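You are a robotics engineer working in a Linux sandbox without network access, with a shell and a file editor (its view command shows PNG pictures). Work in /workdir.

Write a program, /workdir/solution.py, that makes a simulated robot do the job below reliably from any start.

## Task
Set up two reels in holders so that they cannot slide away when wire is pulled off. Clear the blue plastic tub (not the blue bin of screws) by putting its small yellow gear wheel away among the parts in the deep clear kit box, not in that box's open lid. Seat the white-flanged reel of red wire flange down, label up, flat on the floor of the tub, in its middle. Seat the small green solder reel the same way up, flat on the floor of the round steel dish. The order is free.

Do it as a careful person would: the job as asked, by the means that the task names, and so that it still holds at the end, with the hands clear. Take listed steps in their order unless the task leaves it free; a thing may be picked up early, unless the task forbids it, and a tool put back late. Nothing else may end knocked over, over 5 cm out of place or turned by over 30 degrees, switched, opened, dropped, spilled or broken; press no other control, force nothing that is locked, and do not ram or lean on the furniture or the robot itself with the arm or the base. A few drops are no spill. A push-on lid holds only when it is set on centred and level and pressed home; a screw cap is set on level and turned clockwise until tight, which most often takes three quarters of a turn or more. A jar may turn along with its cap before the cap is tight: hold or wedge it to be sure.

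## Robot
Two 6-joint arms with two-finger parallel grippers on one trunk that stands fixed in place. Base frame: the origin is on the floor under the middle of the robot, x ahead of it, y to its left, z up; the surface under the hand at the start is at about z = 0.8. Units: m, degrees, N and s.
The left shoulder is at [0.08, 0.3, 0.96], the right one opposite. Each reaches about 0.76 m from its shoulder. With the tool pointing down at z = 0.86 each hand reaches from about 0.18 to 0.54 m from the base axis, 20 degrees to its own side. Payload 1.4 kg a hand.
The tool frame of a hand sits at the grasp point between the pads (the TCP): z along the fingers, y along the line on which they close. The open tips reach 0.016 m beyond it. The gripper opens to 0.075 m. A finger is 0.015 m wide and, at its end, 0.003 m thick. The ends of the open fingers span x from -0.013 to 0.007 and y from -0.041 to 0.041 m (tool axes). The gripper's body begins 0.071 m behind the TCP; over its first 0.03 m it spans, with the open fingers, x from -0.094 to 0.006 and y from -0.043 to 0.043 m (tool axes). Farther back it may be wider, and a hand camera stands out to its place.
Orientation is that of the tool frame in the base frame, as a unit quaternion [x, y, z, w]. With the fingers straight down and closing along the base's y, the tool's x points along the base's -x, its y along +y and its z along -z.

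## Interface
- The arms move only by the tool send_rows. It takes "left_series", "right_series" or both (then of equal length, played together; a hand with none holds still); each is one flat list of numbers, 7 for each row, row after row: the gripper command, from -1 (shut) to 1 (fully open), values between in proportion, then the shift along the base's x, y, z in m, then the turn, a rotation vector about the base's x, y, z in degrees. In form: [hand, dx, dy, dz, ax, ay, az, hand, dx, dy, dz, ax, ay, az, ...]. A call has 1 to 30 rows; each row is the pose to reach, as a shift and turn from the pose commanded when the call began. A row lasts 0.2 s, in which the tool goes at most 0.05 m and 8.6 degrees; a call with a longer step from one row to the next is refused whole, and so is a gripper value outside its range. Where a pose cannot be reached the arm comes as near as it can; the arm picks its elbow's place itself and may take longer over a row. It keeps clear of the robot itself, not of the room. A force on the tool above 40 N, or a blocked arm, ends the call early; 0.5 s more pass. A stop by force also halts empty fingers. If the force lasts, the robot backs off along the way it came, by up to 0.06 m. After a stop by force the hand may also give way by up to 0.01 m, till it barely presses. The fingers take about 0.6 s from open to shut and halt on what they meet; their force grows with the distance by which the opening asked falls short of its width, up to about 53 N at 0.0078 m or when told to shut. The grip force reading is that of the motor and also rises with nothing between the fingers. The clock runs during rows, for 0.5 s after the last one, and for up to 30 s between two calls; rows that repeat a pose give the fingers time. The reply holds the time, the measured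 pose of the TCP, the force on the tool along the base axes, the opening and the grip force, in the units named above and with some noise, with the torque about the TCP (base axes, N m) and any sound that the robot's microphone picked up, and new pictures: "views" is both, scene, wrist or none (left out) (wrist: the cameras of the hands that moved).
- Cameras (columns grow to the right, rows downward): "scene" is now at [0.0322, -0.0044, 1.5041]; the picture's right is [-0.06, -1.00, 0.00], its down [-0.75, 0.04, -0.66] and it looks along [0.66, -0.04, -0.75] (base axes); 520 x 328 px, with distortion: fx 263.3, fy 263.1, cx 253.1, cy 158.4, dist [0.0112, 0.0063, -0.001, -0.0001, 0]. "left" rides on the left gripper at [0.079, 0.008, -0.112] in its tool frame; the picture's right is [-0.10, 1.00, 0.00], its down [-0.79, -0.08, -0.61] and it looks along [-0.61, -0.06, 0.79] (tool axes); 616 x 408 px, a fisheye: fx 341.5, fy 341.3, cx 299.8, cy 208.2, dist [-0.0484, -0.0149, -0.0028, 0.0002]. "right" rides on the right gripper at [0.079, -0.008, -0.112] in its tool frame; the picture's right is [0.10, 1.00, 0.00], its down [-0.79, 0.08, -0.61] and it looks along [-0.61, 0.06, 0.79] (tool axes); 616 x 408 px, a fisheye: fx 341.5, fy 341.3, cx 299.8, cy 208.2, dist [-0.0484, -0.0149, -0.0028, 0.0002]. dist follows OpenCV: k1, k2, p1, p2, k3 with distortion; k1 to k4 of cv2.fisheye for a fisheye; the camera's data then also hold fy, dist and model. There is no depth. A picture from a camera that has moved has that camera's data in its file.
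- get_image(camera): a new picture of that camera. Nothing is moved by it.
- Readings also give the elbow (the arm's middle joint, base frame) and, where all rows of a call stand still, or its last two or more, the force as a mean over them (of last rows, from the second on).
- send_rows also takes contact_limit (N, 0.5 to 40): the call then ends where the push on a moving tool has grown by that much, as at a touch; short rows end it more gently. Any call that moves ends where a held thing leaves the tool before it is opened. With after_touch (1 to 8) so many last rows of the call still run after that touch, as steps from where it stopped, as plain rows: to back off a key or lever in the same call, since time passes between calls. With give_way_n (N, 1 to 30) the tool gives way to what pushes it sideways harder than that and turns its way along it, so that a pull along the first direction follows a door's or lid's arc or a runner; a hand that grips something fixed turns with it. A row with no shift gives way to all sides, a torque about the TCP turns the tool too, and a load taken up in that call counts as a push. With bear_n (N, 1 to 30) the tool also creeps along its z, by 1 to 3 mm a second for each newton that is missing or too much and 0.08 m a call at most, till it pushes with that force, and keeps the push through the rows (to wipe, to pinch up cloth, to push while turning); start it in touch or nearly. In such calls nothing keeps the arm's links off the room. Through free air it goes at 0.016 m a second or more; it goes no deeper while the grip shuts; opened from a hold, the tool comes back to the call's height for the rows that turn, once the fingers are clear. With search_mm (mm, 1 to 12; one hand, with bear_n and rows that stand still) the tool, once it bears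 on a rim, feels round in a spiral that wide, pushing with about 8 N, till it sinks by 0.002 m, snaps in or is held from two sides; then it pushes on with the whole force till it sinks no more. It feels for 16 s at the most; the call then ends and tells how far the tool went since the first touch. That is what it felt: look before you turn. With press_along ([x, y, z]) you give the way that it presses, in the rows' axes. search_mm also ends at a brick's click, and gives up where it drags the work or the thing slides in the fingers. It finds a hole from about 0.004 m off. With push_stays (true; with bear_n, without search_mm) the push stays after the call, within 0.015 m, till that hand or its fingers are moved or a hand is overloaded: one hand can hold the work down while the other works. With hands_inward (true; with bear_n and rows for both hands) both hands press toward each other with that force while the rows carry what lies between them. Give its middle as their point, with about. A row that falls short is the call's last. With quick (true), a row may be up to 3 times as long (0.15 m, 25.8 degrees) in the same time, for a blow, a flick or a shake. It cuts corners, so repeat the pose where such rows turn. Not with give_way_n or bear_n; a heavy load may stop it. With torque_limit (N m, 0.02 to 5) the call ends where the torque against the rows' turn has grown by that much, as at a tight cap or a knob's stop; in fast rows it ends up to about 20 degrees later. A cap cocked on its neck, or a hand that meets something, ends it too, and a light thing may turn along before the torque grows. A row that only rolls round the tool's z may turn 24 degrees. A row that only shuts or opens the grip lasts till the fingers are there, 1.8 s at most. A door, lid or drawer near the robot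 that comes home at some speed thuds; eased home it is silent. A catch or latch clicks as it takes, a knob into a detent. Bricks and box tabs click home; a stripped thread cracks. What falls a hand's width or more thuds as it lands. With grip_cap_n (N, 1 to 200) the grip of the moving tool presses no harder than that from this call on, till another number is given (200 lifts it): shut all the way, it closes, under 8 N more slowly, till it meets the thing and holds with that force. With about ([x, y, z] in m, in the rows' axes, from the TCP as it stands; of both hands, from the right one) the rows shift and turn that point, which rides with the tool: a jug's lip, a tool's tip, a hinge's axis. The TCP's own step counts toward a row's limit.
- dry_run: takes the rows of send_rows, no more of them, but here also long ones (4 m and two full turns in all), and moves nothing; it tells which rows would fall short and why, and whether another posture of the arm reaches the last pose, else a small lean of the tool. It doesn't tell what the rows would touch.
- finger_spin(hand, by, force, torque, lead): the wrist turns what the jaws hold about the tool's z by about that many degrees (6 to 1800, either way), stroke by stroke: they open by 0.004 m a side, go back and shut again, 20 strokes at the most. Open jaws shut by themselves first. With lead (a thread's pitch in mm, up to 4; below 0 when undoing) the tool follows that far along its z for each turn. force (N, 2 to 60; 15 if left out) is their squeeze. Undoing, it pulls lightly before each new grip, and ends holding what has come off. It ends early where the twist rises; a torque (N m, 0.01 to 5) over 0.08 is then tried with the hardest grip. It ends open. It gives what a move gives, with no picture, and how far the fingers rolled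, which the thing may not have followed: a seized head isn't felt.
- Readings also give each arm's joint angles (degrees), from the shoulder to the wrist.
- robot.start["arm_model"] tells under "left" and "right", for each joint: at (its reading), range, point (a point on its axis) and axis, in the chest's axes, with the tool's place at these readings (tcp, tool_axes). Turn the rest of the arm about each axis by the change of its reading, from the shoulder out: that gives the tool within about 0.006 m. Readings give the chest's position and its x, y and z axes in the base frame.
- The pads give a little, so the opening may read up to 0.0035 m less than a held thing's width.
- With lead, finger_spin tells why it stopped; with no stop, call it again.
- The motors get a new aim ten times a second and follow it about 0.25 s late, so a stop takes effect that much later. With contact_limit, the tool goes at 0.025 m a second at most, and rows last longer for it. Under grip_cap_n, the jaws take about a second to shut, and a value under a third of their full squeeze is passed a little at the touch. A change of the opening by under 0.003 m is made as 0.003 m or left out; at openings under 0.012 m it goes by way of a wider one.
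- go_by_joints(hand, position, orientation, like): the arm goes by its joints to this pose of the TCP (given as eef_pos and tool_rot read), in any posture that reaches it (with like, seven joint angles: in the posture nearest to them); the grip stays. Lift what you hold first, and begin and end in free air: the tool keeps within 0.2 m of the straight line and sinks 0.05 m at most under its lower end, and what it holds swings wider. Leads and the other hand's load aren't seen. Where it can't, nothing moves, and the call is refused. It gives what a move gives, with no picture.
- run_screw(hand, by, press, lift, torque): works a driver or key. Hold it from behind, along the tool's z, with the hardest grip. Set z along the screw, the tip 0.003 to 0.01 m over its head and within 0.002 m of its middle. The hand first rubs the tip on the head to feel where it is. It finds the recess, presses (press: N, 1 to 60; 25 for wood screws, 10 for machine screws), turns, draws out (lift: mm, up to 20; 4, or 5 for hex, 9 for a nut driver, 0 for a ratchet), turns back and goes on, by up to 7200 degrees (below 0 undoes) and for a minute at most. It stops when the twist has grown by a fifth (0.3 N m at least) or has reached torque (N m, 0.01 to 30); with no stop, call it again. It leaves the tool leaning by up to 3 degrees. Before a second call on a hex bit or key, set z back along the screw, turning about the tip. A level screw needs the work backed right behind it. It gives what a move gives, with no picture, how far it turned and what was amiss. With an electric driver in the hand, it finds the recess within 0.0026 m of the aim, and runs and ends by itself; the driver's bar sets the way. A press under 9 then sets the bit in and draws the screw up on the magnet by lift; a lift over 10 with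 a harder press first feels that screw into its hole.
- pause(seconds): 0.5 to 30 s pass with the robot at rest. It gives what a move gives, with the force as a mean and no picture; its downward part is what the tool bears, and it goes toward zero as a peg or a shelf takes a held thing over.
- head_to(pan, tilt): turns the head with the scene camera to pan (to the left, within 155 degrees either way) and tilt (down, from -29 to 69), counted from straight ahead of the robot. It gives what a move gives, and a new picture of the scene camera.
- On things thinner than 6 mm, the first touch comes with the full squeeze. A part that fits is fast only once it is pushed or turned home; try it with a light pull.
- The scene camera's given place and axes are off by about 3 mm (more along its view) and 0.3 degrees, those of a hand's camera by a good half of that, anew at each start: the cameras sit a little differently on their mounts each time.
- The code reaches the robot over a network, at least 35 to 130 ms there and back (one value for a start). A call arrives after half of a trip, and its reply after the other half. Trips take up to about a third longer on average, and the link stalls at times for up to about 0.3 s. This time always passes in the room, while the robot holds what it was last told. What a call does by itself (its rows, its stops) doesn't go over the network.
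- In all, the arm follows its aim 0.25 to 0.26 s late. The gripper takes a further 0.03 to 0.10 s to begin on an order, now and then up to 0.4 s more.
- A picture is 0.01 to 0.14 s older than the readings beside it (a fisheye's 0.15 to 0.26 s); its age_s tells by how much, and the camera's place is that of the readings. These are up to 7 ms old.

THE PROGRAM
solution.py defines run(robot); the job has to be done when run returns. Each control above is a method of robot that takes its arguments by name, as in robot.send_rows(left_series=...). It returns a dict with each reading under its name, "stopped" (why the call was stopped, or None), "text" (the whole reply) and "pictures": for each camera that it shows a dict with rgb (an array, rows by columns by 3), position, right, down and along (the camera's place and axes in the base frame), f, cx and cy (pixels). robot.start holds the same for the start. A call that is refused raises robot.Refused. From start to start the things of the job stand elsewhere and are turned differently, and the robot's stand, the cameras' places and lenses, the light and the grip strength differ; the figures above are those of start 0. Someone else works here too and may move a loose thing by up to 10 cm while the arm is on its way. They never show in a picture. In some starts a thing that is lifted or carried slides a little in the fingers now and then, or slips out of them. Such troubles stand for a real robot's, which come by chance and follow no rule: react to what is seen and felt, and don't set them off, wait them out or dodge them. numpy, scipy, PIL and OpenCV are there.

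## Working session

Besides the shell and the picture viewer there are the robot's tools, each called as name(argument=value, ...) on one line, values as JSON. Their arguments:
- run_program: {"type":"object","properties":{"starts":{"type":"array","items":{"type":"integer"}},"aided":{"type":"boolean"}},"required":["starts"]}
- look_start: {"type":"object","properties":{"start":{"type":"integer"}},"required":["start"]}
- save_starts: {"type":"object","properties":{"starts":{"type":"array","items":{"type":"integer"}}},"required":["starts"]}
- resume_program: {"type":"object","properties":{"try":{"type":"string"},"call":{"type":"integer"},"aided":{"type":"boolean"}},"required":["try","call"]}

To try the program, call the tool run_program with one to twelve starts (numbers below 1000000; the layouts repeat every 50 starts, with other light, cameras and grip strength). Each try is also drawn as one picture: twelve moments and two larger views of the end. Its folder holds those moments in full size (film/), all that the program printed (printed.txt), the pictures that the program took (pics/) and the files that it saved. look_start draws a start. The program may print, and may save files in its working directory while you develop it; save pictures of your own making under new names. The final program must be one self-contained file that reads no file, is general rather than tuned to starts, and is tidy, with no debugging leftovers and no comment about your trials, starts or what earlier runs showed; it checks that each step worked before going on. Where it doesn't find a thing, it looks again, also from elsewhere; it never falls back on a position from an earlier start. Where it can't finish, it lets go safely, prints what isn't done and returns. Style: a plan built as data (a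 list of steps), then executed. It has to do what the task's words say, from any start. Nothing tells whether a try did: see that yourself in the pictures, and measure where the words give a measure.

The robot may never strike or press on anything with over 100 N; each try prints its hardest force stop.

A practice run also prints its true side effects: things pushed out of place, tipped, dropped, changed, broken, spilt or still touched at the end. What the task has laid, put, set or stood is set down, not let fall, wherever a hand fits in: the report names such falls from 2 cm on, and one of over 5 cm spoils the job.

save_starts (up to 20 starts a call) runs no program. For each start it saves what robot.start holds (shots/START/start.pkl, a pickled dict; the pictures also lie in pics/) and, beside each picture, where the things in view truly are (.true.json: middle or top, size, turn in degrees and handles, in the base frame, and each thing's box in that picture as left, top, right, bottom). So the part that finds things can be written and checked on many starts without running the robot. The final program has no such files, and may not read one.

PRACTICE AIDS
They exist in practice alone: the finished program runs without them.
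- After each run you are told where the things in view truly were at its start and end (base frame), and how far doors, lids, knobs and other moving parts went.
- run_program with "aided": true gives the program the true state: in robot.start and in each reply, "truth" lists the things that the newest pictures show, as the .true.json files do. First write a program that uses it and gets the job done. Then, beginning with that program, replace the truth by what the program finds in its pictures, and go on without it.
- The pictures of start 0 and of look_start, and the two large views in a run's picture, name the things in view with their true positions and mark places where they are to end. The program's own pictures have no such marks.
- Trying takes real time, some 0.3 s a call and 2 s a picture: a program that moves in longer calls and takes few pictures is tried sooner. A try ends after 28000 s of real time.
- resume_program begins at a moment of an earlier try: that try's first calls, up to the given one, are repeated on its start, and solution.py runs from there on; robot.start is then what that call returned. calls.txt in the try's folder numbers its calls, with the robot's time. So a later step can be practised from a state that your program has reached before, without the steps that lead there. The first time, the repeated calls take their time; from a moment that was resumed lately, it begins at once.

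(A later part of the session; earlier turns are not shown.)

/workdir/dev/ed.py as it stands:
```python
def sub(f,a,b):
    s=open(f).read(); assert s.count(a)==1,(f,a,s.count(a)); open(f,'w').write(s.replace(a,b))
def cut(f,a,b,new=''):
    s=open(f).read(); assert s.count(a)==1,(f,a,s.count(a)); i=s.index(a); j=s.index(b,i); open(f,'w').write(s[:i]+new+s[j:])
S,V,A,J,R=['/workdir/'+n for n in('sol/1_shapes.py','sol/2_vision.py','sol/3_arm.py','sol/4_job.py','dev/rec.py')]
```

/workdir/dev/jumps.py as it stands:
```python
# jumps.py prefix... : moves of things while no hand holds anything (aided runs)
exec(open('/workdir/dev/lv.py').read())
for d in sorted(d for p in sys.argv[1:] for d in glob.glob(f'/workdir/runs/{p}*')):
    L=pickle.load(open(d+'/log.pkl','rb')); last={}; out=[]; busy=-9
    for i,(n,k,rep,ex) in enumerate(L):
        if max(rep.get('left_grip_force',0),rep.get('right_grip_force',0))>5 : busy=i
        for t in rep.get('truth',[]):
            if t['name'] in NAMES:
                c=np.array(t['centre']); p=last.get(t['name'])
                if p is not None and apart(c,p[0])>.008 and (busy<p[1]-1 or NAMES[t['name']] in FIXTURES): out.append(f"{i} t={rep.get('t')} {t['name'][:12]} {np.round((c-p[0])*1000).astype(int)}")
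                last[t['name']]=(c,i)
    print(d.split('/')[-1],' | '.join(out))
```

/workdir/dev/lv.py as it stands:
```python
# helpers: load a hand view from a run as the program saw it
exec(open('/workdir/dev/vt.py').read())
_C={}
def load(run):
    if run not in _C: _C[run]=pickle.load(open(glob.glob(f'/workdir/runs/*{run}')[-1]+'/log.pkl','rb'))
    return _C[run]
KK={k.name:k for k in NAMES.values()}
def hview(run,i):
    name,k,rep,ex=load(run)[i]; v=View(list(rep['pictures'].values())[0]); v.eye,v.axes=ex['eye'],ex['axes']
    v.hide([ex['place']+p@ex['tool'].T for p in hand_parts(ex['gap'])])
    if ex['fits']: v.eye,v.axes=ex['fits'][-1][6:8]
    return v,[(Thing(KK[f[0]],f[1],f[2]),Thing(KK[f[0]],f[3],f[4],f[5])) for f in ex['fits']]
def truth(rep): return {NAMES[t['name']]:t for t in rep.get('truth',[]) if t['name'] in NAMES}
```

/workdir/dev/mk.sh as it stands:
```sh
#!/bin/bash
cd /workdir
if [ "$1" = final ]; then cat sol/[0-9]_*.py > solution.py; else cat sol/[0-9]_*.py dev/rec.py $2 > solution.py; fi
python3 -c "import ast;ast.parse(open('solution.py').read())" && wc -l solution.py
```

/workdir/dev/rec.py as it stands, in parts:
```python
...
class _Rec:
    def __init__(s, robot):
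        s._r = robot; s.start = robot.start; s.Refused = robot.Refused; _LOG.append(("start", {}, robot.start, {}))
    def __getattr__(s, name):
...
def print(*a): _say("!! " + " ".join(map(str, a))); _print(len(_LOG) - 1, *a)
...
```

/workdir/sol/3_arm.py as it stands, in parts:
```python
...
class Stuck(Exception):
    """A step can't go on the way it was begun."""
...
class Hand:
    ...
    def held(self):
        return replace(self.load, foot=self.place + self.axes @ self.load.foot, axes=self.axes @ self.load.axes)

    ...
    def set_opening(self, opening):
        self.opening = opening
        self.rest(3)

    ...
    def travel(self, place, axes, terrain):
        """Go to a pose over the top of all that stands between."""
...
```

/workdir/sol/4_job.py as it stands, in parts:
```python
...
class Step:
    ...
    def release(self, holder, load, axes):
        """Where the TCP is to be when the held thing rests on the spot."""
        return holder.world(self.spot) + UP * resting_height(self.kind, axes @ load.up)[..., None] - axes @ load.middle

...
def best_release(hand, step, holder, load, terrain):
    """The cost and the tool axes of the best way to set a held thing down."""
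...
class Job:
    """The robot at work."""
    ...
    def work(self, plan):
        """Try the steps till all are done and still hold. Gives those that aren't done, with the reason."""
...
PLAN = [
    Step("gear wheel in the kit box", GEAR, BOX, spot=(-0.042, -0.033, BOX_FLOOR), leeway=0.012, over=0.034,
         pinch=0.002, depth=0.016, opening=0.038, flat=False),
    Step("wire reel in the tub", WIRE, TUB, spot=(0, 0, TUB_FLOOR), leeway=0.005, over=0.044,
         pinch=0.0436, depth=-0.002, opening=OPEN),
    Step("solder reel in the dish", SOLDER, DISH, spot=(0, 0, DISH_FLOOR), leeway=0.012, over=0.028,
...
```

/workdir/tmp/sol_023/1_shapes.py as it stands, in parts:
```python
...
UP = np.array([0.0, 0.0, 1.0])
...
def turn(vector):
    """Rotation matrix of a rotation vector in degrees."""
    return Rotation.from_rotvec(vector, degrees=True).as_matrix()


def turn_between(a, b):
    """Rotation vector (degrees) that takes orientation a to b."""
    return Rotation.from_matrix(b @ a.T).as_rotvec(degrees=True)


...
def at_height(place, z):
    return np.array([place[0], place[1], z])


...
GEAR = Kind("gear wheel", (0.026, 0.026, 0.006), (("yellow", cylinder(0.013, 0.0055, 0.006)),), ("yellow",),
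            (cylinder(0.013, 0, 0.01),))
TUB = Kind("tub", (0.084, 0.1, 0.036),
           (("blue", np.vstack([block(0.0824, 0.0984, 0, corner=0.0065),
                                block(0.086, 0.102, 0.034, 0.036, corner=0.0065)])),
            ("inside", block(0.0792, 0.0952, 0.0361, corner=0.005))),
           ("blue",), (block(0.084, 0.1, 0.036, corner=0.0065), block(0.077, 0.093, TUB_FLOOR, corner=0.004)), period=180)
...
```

run_program(starts=[37], aided=true)

```text
start 37: the program ran to its end; ended at 197 s after 203 calls; force stops 0; side effects: none; picture: runs/027_start37/film.png
truly, at the start (base frame, m): gear wheel middle [0.48, -0.08, 0.809], turned -180.0 degrees; deep kit box middle [0.714, -0.085, 0.827], turned 157.0 degrees; wire reel middle [0.331, -0.138, 0.822], turned 3.0 degrees; plastic cell tub middle [0.48, -0.08, 0.818], turned -180.0 degrees; solder reel middle [0.439, 0.345, 0.813], turned 100.0 degrees; dish top [0.409, 0.075, 0.814], turned -31.0 degrees; marker pen middle [0.33, -0.41, 0.809], turned -100.0 degrees; voltage knob middle [0.483, -0.427, 0.884], turned to 0.0 degrees (shut 0.0, open 270.0); supply power button middle [0.54, -0.346, 0.829], slid to -0.0 (shut 0.0, open 0.003); cross screwdriver middle [0.558, 0.385, 0.815], turned -87.0 degrees; bench power supply middle [0.561, -0.42, 0.864], turned -120.0 degrees; steel parts dish middle [0.409, 0.075, 0.815], turned -31.0 degrees; hex key middle [0.607, 0.455, 0.802], turned -100.0 degrees; masking tape middle [0.4, -0.57, 0.812], turned -180.0 degrees; deep kit box catch middle [0.601, -0.084, 0.854], turned to 90.0 degrees (shut 0.0, open 90.0); servo plug middle [0.616, -0.088, 0.857], turned 167.0 degrees
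truly, at the end (base frame, m): gear wheel middle [0.674, -0.097, 0.843], turned -174.0 degrees; deep kit box middle [0.714, -0.085, 0.827], turned 157.0 degrees; wire reel middle [0.48, -0.074, 0.826], turned 5.0 degrees; plastic cell tub middle [0.481, -0.073, 0.818], turned 180.0 degrees; solder reel middle [0.407, 0.076, 0.827], turned 61.0 degrees; dish top [0.409, 0.075, 0.814], turned -31.0 degrees; marker pen middle [0.33, -0.41, 0.809], turned -100.0 degrees; voltage knob middle [0.483, -0.427, 0.884], turned to 0.0 degrees (shut 0.0, open 270.0); masking tape middle [0.4, -0.57, 0.812], turned -180.0 degrees; output button middle [0.521, -0.379, 0.829], slid to -0.0 (shut 0.0, open 0.003); bench power supply middle [0.561, -0.42, 0.864], turned -120.0 degrees; supply power button middle [0.54, -0.346, 0.829], slid to -0.0 (shut 0.0, open 0.003); cross screwdriver middle [0.558, 0.385, 0.815], turned -87.0 degrees; wire offcut middle [0.382, -0.715, 0.802], turned -80.0 degrees; wire offcut middle [0.451, -0.692, 0.802], turned -150.0 degrees; hex key middle [0.607, 0.455, 0.802], turned -100.0 degrees
truly, parts that move: voltage knob turns from 0 (shut) to 270 (open) degrees: 0 at the start, 0 to 0 on the way, 0 at the end; supply power button slides from 0 (shut) to 3 (open) mm: -0 at the start, -0 to -0 on the way, -0 at the end; deep kit box catch turns from 0 (shut) to 90 (open) degrees: 90 at the start, 90 to 90 on the way, 90 at the end; servo horn turns from -90 (shut) to 90 (open) degrees: -0 at the start, -0 to -0 on the way, -0 at the end; output button slides from 0 (shut) to 3 (open) mm: -0 at the start, -0 to -0 on the way, -0 at the end; deep kit box catch turns from 0 (shut) to 90 (open) degrees: 90 at the start, 90 to 90 on the way, 90 at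 the end; deep kit box catch turns from 0 (shut) to 90 (open) degrees: 90 at the start, 90 to 90 on the way, 90 at the end; thumb stick turns from -25 (shut) to 25 (open) degrees: -0 at the start, -0 to -0 on the way, -0 at the end
203 all done
```

```bash
cd /workdir && python3 - <<'E'
exec(open('/workdir/dev/ed.py').read())
sub(R,'''        s._r = robot; s.start = robot.start;''','''        st = dict(robot.start); st["pictures"] = dict(st.get("pictures") or {})
        for side in ("left", "right"):
            if side not in st["pictures"]: st["pictures"][side] = robot.get_image(camera=side)["pictures"][side]
        if "arm_model" not in st: st["arm_model"] = _pk.load(open("/workdir/shots/0/start.pkl", "rb"))["arm_model"]
        s._r = robot; s.start = st;''')
E
dev/mk.sh dev
```

```text
1656 solution.py
```

resume_program(try="026_start37", call=233, aided=true)

```text
start 37: the program ran to its end; ended at 330 s after 83 calls; force stops 0; side effects: none; picture: runs/028_start37/film.png
truly, at the start (base frame, m): gear wheel middle [0.48, -0.08, 0.809], turned -180.0 degrees; deep kit box middle [0.714, -0.085, 0.827], turned 157.0 degrees; wire reel middle [0.331, -0.138, 0.822], turned 3.0 degrees; plastic cell tub middle [0.48, -0.08, 0.818], turned -180.0 degrees; solder reel middle [0.439, 0.345, 0.813], turned 100.0 degrees; dish top [0.409, 0.075, 0.814], turned -31.0 degrees; marker pen middle [0.33, -0.41, 0.809], turned -100.0 degrees; voltage knob middle [0.483, -0.427, 0.884], turned to 0.0 degrees (shut 0.0, open 270.0); supply power button middle [0.54, -0.346, 0.829], slid to -0.0 (shut 0.0, open 0.003); cross screwdriver middle [0.558, 0.385, 0.815], turned -87.0 degrees; bench power supply middle [0.561, -0.42, 0.864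], turned -120.0 degrees; steel parts dish middle [0.409, 0.075, 0.815], turned -31.0 degrees; hex key middle [0.607, 0.455, 0.802], turned -100.0 degrees; masking tape middle [0.4, -0.57, 0.812], turned -180.0 degrees; deep kit box catch middle [0.601, -0.084, 0.854], turned to 90.0 degrees (shut 0.0, open 90.0); servo plug middle [0.616, -0.088, 0.857], turned 167.0 degrees
truly, at the end (base frame, m): gear wheel middle [0.675, -0.096, 0.843], turned -177.0 degrees; deep kit box middle [0.714, -0.085, 0.827], turned 157.0 degrees; wire reel middle [0.478, -0.074, 0.826], turned -2.0 degrees; plastic cell tub middle [0.48, -0.075, 0.818], turned 180.0 degrees; solder reel middle [0.408, 0.076, 0.827], turned 14.0 degrees; dish top [0.409, 0.075, 0.814], turned -31.0 degrees; marker pen middle [0.33, -0.41, 0.809], turned -100.0 degrees; voltage knob middle [0.483, -0.427, 0.884], turned to 0.0 degrees (shut 0.0, open 270.0); masking tape middle [0.4, -0.57, 0.812], turned -180.0 degrees; output button middle [0.521, -0.379, 0.829], slid to -0.0 (shut 0.0, open 0.003); bench power supply middle [0.561, -0.42, 0.864], turned -120.0 degrees; supply power button middle [0.54, -0.346, 0.829], slid to -0.0 (shut 0.0, open 0.003); cross screwdriver middle [0.558, 0.385, 0.815], turned -87.0 degrees; wire offcut middle [0.382, -0.715, 0.802], turned -80.0 degrees; wire offcut middle [0.451, -0.692, 0.802], turned -150.0 degrees; hex key middle [0.607, 0.455, 0.802], turned -100.0 degrees
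truly, parts that move: voltage knob turns from 0 (shut) to 270 (open) degrees: 0 at the start, 0 to 0 on the way, 0 at the end; supply power button slides from 0 (shut) to 3 (open) mm: -0 at the start, -0 to -0 on the way, -0 at the end; deep kit box catch turns from 0 (shut) to 90 (open) degrees: 90 at the start, 90 to 90 on the way, 90 at the end; servo horn turns from -90 (shut) to 90 (open) degrees: -0 at the start, -0 to -0 on the way, -0 at the end; deep kit box catch turns from 0 (shut) to 90 (open) degrees: 90 at the start, 90 to 90 on the way, 90 at the end; deep kit box catch turns from 0 (shut) to 90 (open) degrees: 90 at the start, 90 to 90 on the way, 90 at the end; thumb stick turns from -25 (shut) to 25 (open) degrees: -0 at the start, -0 to -0 on the way, -0 at the end; drone motor turns from 0 (shut) to 360 (open) degrees: 0 at the start, 0 to 0 on the way, -0 at the end
81 all done
```

```bash
cd /workdir; cat > dev/x3.py <<'E'

# ---- experiment: drop the gear on its way to the box, three times
import random as _rnd
_left = [3]
_carry0 = Job.carry
def _carry(job, hand, step):
    if _left[0] and step.kind is GEAR:
        _left[0] -= 1
        holder, terrain = job.bench[step.holder], job.bench.terrain()
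        axes = best_release(hand, step, holder, hand.load, terrain)[1]
        goal = step.release(holder, hand.load, axes) + UP * step.over
        tub = job.bench[TUB].foot; s = _rnd.uniform(0.1, 0.75)
        place = at_height(tub + s * (goal - tub) + [0, _rnd.uniform(-.02, .02), 0], goal[2])
        hand.travel(place, turn(s * turn_between(hand.axes, axes)) @ hand.axes, terrain)
        print(f"DROP share {s:.2f}, foot {hand.held.foot*1000}")
        hand.load = None; hand.set_opening(0.04); hand.set_opening(0)
        raise Stuck("dropped")
    return _carry0(job, hand, step)
Job.carry = _carry
def _run(robot):
    Job.TRIES = 7
    print(list(Job(robot).work(PLAN[:1]).values()) or "ok")
E
dev/mk.sh dev dev/x3.py; python3 dev/jumps.py 020 021 026 2>&1 | cut -c1-200 | head -20
```

```text
1678 solution.py
020_start14 
020_start18 
020_start19 26 t=30.9 plastic cell [1 8 0]
020_start20 139 t=150.2 solder reel [42 49  0]
020_start21 
020_start22 79 t=94.9 wire reel [ 26 -14   0] | 80 t=95.7 wire reel [ 46 -24   0]
020_start23 
020_start24 75 t=85.8 wire reel [-50  76   0]
021_start25 
021_start26 
021_start27 
021_start28 
021_start29 
021_start30 
021_start31 
021_start32 75 t=94.8 wire reel [-48  30   0]
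026_start33 
026_start34 
026_start35 24 t=29.1 plastic cell [1 8 0]
026_start36 59 t=62.5 gear wheel [9 1 0] | 134 t=138.5 solder reel [17 72  0]
```

run_program(starts=[50,52,59,83], aided=true)

```text
start 50: the program ran to its end; ended at 373 s after 216 calls; force stops 0; side effects: gear was dropped, not set down; gear wheel was let fall 9 cm into its place; picture: runs/029_start50/film.png
truly, at the start (base frame, m): gear wheel middle [0.48, -0.08, 0.809], turned -180.0 degrees; deep kit box middle [0.714, -0.085, 0.827], turned 157.0 degrees; wire reel middle [0.367, -0.24, 0.822], turned -77.0 degrees; plastic cell tub middle [0.48, -0.08, 0.818], turned -180.0 degrees; solder reel middle [0.332, 0.212, 0.813], turned 72.0 degrees; dish top [0.501, 0.145, 0.814], turned -82.0 degrees; marker pen middle [0.33, -0.41, 0.809], turned -100.0 degrees; voltage knob middle [0.483, -0.427, 0.884], turned to 0.0 degrees (shut 0.0, open 270.0); supply power button middle [0.54, -0.346, 0.829], slid to -0.0 (shut 0.0, open 0.003); cross screwdriver middle [0.558, 0.385, 0.815], turned -87.0 degrees; steel parts dish middle [0.501, 0.145, 0.815], turned -82.0 degrees; bench power supply middle [0.561, -0.42, 0.864], turned -120.0 degrees; hex key middle [0.607, 0.455, 0.802], turned -100.0 degrees; masking tape middle [0.4, -0.57, 0.812], turned -180.0 degrees; deep kit box catch middle [0.601, -0.084, 0.854], turned to 90.0 degrees (shut 0.0, open 90.0); servo plug middle [0.616, -0.088, 0.857], turned 167.0 degrees
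truly, at the end (base frame, m): gear wheel middle [0.537, -0.09, 0.805], turned -179.0 degrees; deep kit box middle [0.714, -0.085, 0.827], turned 157.0 degrees; wire reel middle [0.367, -0.24, 0.822], turned -77.0 degrees; plastic cell tub middle [0.479, -0.074, 0.818], turned 180.0 degrees; solder reel middle [0.332, 0.212, 0.813], turned 72.0 degrees; dish top [0.501, 0.145, 0.814], turned -82.0 degrees; marker pen middle [0.33, -0.41, 0.809], turned -100.0 degrees; voltage knob middle [0.483, -0.427, 0.884], turned to 0.0 degrees (shut 0.0, open 270.0); masking tape middle [0.4, -0.57, 0.812], turned -180.0 degrees; output button middle [0.521, -0.379, 0.829], slid to -0.0 (shut 0.0, open 0.003); bench power supply middle [0.561, -0.42, 0.864], turned -120.0 degrees; supply power button middle [0.54, -0.346, 0.829], slid to -0.0 (shut 0.0, open 0.003); cross screwdriver middle [0.558, 0.385, 0.815], turned -87.0 degrees; wire offcut middle [0.382, -0.715, 0.802], turned -80.0 degrees; hex key middle [0.607, 0.455, 0.802], turned -100.0 degrees; steel parts dish middle [0.501, 0.145, 0.815], turned -82.0 degrees
truly, parts that move: voltage knob turns from 0 (shut) to 270 (open) degrees: 0 at the start, 0 to 0 on the way, 0 at the end; supply power button slides from 0 (shut) to 3 (open) mm: -0 at the start, -0 to -0 on the way, -0 at the end; deep kit box catch turns from 0 (shut) to 90 (open) degrees: 90 at the start, 90 to 90 on the way, 90 at the end; servo horn turns from -90 (shut) to 90 (open) degrees: -0 at the start, -0 to -0 on the way, -0 at the end; deep kit box catch turns from 0 (shut) to 90 (open) degrees: 90 at the start, 90 to 90 on the way, 90 at the end; deep kit box catch turns from 0 (shut) to 90 (open) degrees: 90 at the start, 90 to 90 on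 the way, 90 at the end; thumb stick turns from -25 (shut) to 25 (open) degrees: -0 at the start, -0 to -0 on the way, -0 at the end; output button slides from 0 (shut) to 3 (open) mm: -0 at the start, -0 to -0 on the way, -0 at the end
39 DROP share 0.37, foot [555.  -88.6 886.8]
41 gear wheel in the kit box, try 1: dropped
89 gear wheel in the kit box, try 2: the gear wheel is nowhere to be seen
109 gear wheel in the kit box, try 3: the gear wheel doesn't show in the right hand's camera
131 gear wheel in the kit box, try 4: no hand can get at the gear wheel
157 gear wheel in the kit box, try 5: no hand can get at the gear wheel
184 gear wheel in the kit box, try 6: no hand can get at the gear wheel
207 gear wheel in the kit box, try 7: no hand can get at the gear wheel
216 ['no hand can get at the gear wheel']

start 52: the program ran to its end; ended at 394 s after 315 calls; force stops 0; side effects: gear was dropped, not set down; gear wheel was let fall 8 cm into its place; picture: runs/029_start52/film.png
truly, at the start (base frame, m): gear wheel middle [0.53, -0.08, 0.809], turned -180.0 degrees; deep kit box middle [0.764, -0.085, 0.827], turned 157.0 degrees; wire reel middle [0.369, -0.198, 0.822], turned -63.0 degrees; plastic cell tub middle [0.53, -0.08, 0.818], turned -180.0 degrees; solder reel middle [0.439, 0.279, 0.813], turned -74.0 degrees; dish top [0.509, 0.078, 0.814], turned 131.0 degrees; marker pen middle [0.38, -0.41, 0.809], turned -100.0 degrees; voltage knob middle [0.533, -0.427, 0.884], turned to 0.0 degrees (shut 0.0, open 270.0); output button middle [0.571, -0.379, 0.829], slid to -0.0 (shut 0.0, open 0.003); supply power button middle [0.59, -0.346, 0.829], slid to -0.0 (shut 0.0, open 0.003); cross screwdriver middle [0.608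, 0.385, 0.815], turned -87.0 degrees; bench power supply middle [0.611, -0.42, 0.864], turned -120.0 degrees; steel parts dish middle [0.509, 0.078, 0.815], turned 131.0 degrees; masking tape middle [0.45, -0.57, 0.812], turned -180.0 degrees; hex key middle [0.657, 0.455, 0.802], turned -100.0 degrees; deep kit box catch middle [0.651, -0.084, 0.854], turned to 90.0 degrees (shut 0.0, open 90.0)
truly, at the end (base frame, m): gear wheel middle [0.593, -0.093, 0.805], turned 156.0 degrees; deep kit box middle [0.764, -0.085, 0.827], turned 157.0 degrees; wire reel middle [0.369, -0.198, 0.822], turned -63.0 degrees; plastic cell tub middle [0.51, -0.082, 0.818], turned -179.0 degrees; solder reel middle [0.439, 0.279, 0.813], turned -74.0 degrees; dish top [0.509, 0.078, 0.814], turned 131.0 degrees; marker pen middle [0.38, -0.41, 0.809], turned -100.0 degrees; voltage knob middle [0.533, -0.427, 0.884], turned to 0.0 degrees (shut 0.0, open 270.0); masking tape middle [0.45, -0.57, 0.812], turned -180.0 degrees; output button middle [0.571, -0.379, 0.829], slid to -0.0 (shut 0.0, open 0.003); supply power button middle [0.59, -0.346, 0.829], slid to -0.0 (shut 0.0, open 0.003); bench power supply middle [0.611, -0.42, 0.864], turned -120.0 degrees; wire offcut middle [0.432, -0.715, 0.802], turned -80.0 degrees; cross screwdriver middle [0.608, 0.385, 0.815], turned -87.0 degrees; wire offcut middle [0.501, -0.692, 0.802], turned -150.0 degrees; hex key middle [0.657, 0.455, 0.802], turned -100.0 degrees
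truly, parts that move: voltage knob turns from 0 (shut) to 270 (open) degrees: 0 at the start, 0 to 0 on the way, 0 at the end; output button slides from 0 (shut) to 3 (open) mm: -0 at the start, -0 to -0 on the way, -0 at the end; supply power button slides from 0 (shut) to 3 (open) mm: -0 at the start, -0 to -0 on the way, -0 at the end; deep kit box catch turns from 0 (shut) to 90 (open) degrees: 90 at the start, 90 to 90 on the way, 90 at the end; deep kit box catch turns from 0 (shut) to 90 (open) degrees: 90 at the start, 90 to 90 on the way, 90 at the end; deep kit box catch turns from 0 (shut) to 90 (open) degrees: 90 at the start, 90 to 90 on the way, 90 at the end; thumb stick turns from -25 (shut) to 25 (open) degrees: -0 at the start, -0 to -0 on the way, -0 at the end; servo horn turns from -90 (shut) to 90 (open) degrees: -0 at the start, -0 to -0 on the way, -0 at the end
43 DROP share 0.14, foot [560.9 -97.9 873.9]
45 gear wheel in the kit box, try 1: dropped
172 DROP share 0.50, foot [611.1 -87.4 881. ]
174 gear wheel in the kit box, try 2: dropped
202 gear wheel in the kit box, try 3: the gear wheel doesn't show in the right hand's camera
241 gear wheel in the kit box, try 4: the gear wheel doesn't show in the right hand's camera
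262 gear wheel in the kit box, try 5: the gear wheel doesn't show in the left hand's camera
289 gear wheel in the kit box, try 6: the gear wheel doesn't show in the left hand's camera
310 gear wheel in the kit box, try 7: the right hand met something on its way
315 ['the right hand met something on its way']

start 59: the program ran to its end; ended at 701 s after 355 calls; force stops 0; side effects: gear was dropped, not set down; gear wheel was let fall 7 cm into its place; picture: runs/029_start59/film.png
truly, at the start (base frame, m): gear wheel middle [0.53, -0.03, 0.809], turned -180.0 degrees; deep kit box middle [0.764, -0.035, 0.827], turned 157.0 degrees; wire reel middle [0.499, -0.2, 0.822], turned -162.0 degrees; plastic cell tub middle [0.53, -0.03, 0.818], turned -180.0 degrees; solder reel middle [0.541, 0.233, 0.813], turned 139.0 degrees; dish top [0.454, 0.111, 0.814], turned -4.0 degrees; marker pen middle [0.38, -0.36, 0.809], turned -100.0 degrees; output button middle [0.571, -0.329, 0.829], slid to -0.0 (shut 0.0, open 0.003); supply power button middle [0.59, -0.296, 0.829], slid to -0.0 (shut 0.0, open 0.003); steel parts dish middle [0.454, 0.111, 0.815], turned -4.0 degrees; bench power supply middle [0.611, -0.37, 0.864], turned -120.0 degrees; masking tape middle [0.45, -0.52, 0.812], turned -180.0 degrees; cross screwdriver middle [0.608, 0.435, 0.815], turned -87.0 degrees; hex key middle [0.657, 0.505, 0.802], turned -100.0 degrees; wire offcut middle [0.501, -0.642, 0.802], turned -150.0 degrees; deep kit box catch middle [0.651, -0.034, 0.854], turned to 90.0 degrees (shut 0.0, open 90.0)
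truly, at the end (base frame, m): gear wheel middle [0.662, -0.017, 0.805], turned -170.0 degrees; deep kit box middle [0.764, -0.035, 0.827], turned 157.0 degrees; wire reel middle [0.499, -0.2, 0.822], turned -162.0 degrees; plastic cell tub middle [0.531, -0.023, 0.818], turned 180.0 degrees; solder reel middle [0.541, 0.233, 0.813], turned 139.0 degrees; dish top [0.454, 0.111, 0.814], turned -4.0 degrees; marker pen middle [0.38, -0.36, 0.809], turned -100.0 degrees; masking tape middle [0.45, -0.52, 0.812], turned -180.0 degrees; voltage knob middle [0.533, -0.377, 0.884], turned to 0.0 degrees (shut 0.0, open 270.0); wire offcut middle [0.432, -0.665, 0.802], turned -80.0 degrees; output button middle [0.571, -0.329, 0.829], slid to -0.0 (shut 0.0, open 0.003); bench power supply middle [0.611, -0.37, 0.864], turned -120.0 degrees; cross screwdriver middle [0.608, 0.435, 0.815], turned -87.0 degrees; supply power button middle [0.59, -0.296, 0.829], slid to -0.0 (shut 0.0, open 0.003); steel parts dish middle [0.454, 0.111, 0.815], turned -4.0 degrees; hex key middle [0.657, 0.505, 0.802], turned -100.0 degrees
truly, parts that move: output button slides from 0 (shut) to 3 (open) mm: -0 at the start, -0 to -0 on the way, -0 at the end; supply power button slides from 0 (shut) to 3 (open) mm: -0 at the start, -0 to -0 on the way, -0 at the end; deep kit box catch turns from 0 (shut) to 90 (open) degrees: 90 at the start, 90 to 90 on the way, 90 at the end; voltage knob turns from 0 (shut) to 270 (open) degrees: 0 at the start, 0 to 0 on the way, 0 at the end; deep kit box catch turns from 0 (shut) to 90 (open) degrees: 90 at the start, 90 to 90 on the way, 90 at the end; deep kit box catch turns from 0 (shut) to 90 (open) degrees: 90 at the start, 90 to 90 on the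 way, 90 at the end; thumb stick turns from -25 (shut) to 25 (open) degrees: -0 at the start, -0 to -0 on the way, -0 at the end; servo horn turns from -90 (shut) to 90 (open) degrees: -0 at the start, -0 to -0 on the way, -0 at the end
37 DROP share 0.21, foot [575.8 -28.5 889.9]
39 gear wheel in the kit box, try 1: dropped
94 gear wheel in the kit box, try 2: the gear wheel is nowhere to be seen
144 gear wheel in the kit box, try 3: the gear wheel is nowhere to be seen
196 gear wheel in the kit box, try 4: the gear wheel is nowhere to be seen
248 gear wheel in the kit box, try 5: the gear wheel is nowhere to be seen
299 gear wheel in the kit box, try 6: the gear wheel is nowhere to be seen
350 gear wheel in the kit box, try 7: the gear wheel is nowhere to be seen
355 ['the gear wheel is nowhere to be seen']

start 83: the program ran to its end; ended at 308 s after 208 calls; force stops 0; side effects: gear was dropped, not set down; gear wheel was let fall 8 cm into its place; picture: runs/029_start83/film.png
truly, at the start (base frame, m): gear wheel middle [0.43, -0.13, 0.809], turned -180.0 degrees; deep kit box middle [0.664, -0.135, 0.827], turned 157.0 degrees; wire reel middle [0.434, -0.247, 0.822], turned 36.0 degrees; plastic cell tub middle [0.43, -0.13, 0.818], turned -180.0 degrees; solder reel middle [0.309, 0.204, 0.813], turned -120.0 degrees; dish top [0.489, 0.115, 0.814], turned -112.0 degrees; cross screwdriver middle [0.508, 0.335, 0.815], turned -87.0 degrees; supply power button middle [0.49, -0.396, 0.829], slid to -0.0 (shut 0.0, open 0.003); output button middle [0.471, -0.429, 0.829], slid to -0.0 (shut 0.0, open 0.003); voltage knob middle [0.433, -0.477, 0.884], turned to 0.0 degrees (shut 0.0, open 270.0); hex key middle [0.557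, 0.405, 0.802], turned -100.0 degrees; bench power supply middle [0.511, -0.47, 0.864], turned -120.0 degrees; marker pen middle [0.28, -0.46, 0.809], turned -100.0 degrees; steel parts dish middle [0.489, 0.115, 0.815], turned -112.0 degrees; deep kit box catch middle [0.551, -0.134, 0.854], turned to 90.0 degrees (shut 0.0, open 90.0); servo plug middle [0.566, -0.138, 0.857], turned 167.0 degrees
truly, at the end (base frame, m): gear wheel middle [0.499, -0.14, 0.802], turned 4.0 degrees; deep kit box middle [0.664, -0.135, 0.827], turned 157.0 degrees; wire reel middle [0.434, -0.247, 0.822], turned 36.0 degrees; plastic cell tub middle [0.428, -0.124, 0.818], turned 179.0 degrees; solder reel middle [0.309, 0.204, 0.813], turned -120.0 degrees; dish top [0.489, 0.115, 0.814], turned -112.0 degrees; marker pen middle [0.28, -0.46, 0.809], turned -100.0 degrees; voltage knob middle [0.433, -0.477, 0.884], turned to 0.0 degrees (shut 0.0, open 270.0); output button middle [0.471, -0.429, 0.829], slid to -0.0 (shut 0.0, open 0.003); supply power button middle [0.49, -0.396, 0.829], slid to -0.0 (shut 0.0, open 0.003); masking tape middle [0.35, -0.62, 0.812], turned -180.0 degrees; bench power supply middle [0.511, -0.47, 0.864], turned -120.0 degrees; cross screwdriver middle [0.508, 0.335, 0.815], turned -87.0 degrees; hex key middle [0.557, 0.405, 0.802], turned -100.0 degrees; wire offcut middle [0.401, -0.742, 0.802], turned -150.0 degrees; wire offcut middle [0.332, -0.765, 0.802], turned -80.0 degrees
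truly, parts that move: supply power button slides from 0 (shut) to 3 (open) mm: -0 at the start, -0 to -0 on the way, -0 at the end; output button slides from 0 (shut) to 3 (open) mm: -0 at the start, -0 to -0 on the way, -0 at the end; voltage knob turns from 0 (shut) to 270 (open) degrees: 0 at the start, 0 to 0 on the way, 0 at the end; deep kit box catch turns from 0 (shut) to 90 (open) degrees: 90 at the start, 90 to 90 on the way, 90 at the end; deep kit box catch turns from 0 (shut) to 90 (open) degrees: 90 at the start, 90 to 90 on the way, 90 at the end; deep kit box catch turns from 0 (shut) to 90 (open) degrees: 90 at the start, 90 to 90 on the way, 90 at the end; thumb stick turns from -25 (shut) to 25 (open) degrees: -0 at the start, -0 to -0 on the way, -0 at the end; servo horn turns from -90 (shut) to 90 (open) degrees: -0 at the start, -0 to -0 on the way, -0 at the end
36 DROP share 0.18, foot [ 471.4 -136.4  884.8]
38 gear wheel in the kit box, try 1: dropped
63 gear wheel in the kit box, try 2: the gear wheel doesn't show in the right hand's camera
85 gear wheel in the kit box, try 3: the gear wheel doesn't show in the right hand's camera
114 gear wheel in the kit box, try 4: the gear wheel doesn't show in the right hand's camera
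156 gear wheel in the kit box, try 5: the gear wheel doesn't show in the right hand's camera
180 gear wheel in the kit box, try 6: no hand can get at the gear wheel
197 gear wheel in the kit box, try 7: the gear wheel doesn't show in the left hand's camera
208 ["the gear wheel doesn't show in the left hand's camera"]
```

```bash
cd /workdir && ls && wc -l sol/*.py && cat dev/mk.sh && cat dev/x3.py && ls runs 2>/dev/null | tail -5
```

```text
dev
pics
runs
shots
sol
solution.py
start0
tmp
  208 sol/1_shapes.py
  448 sol/2_vision.py
  353 sol/3_arm.py
  567 sol/4_job.py
 1576 total
#!/bin/bash
cd /workdir
if [ "$1" = final ]; then cat sol/[0-9]_*.py > solution.py; else cat sol/[0-9]_*.py dev/rec.py $2 > solution.py; fi
python3 -c "import ast;ast.parse(open('solution.py').read())" && wc -l solution.py

# ---- experiment: drop the gear on its way to the box, three times
import random as _rnd
_left = [3]
_carry0 = Job.carry
def _carry(job, hand, step):
    if _left[0] and step.kind is GEAR:
        _left[0] -= 1
        holder, terrain = job.bench[step.holder], job.bench.terrain()
        axes = best_release(hand, step, holder, hand.load, terrain)[1]
        goal = step.release(holder, hand.load, axes) + UP * step.over
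        tub = job.bench[TUB].foot; s = _rnd.uniform(0.1, 0.75)
        place = at_height(tub + s * (goal - tub) + [0, _rnd.uniform(-.02, .02), 0], goal[2])
        hand.travel(place, turn(s * turn_between(hand.axes, axes)) @ hand.axes, terrain)
        print(f"DROP share {s:.2f}, foot {hand.held.foot*1000}")
        hand.load = None; hand.set_opening(0.04); hand.set_opening(0)
        raise Stuck("dropped")
    return _carry0(job, hand, step)
Job.carry = _carry
def _run(robot):
    Job.TRIES = 7
    print(list(Job(robot).work(PLAN[:1]).values()) or "ok")
028_start37
029_start50
029_start52
029_start59
029_start83
```

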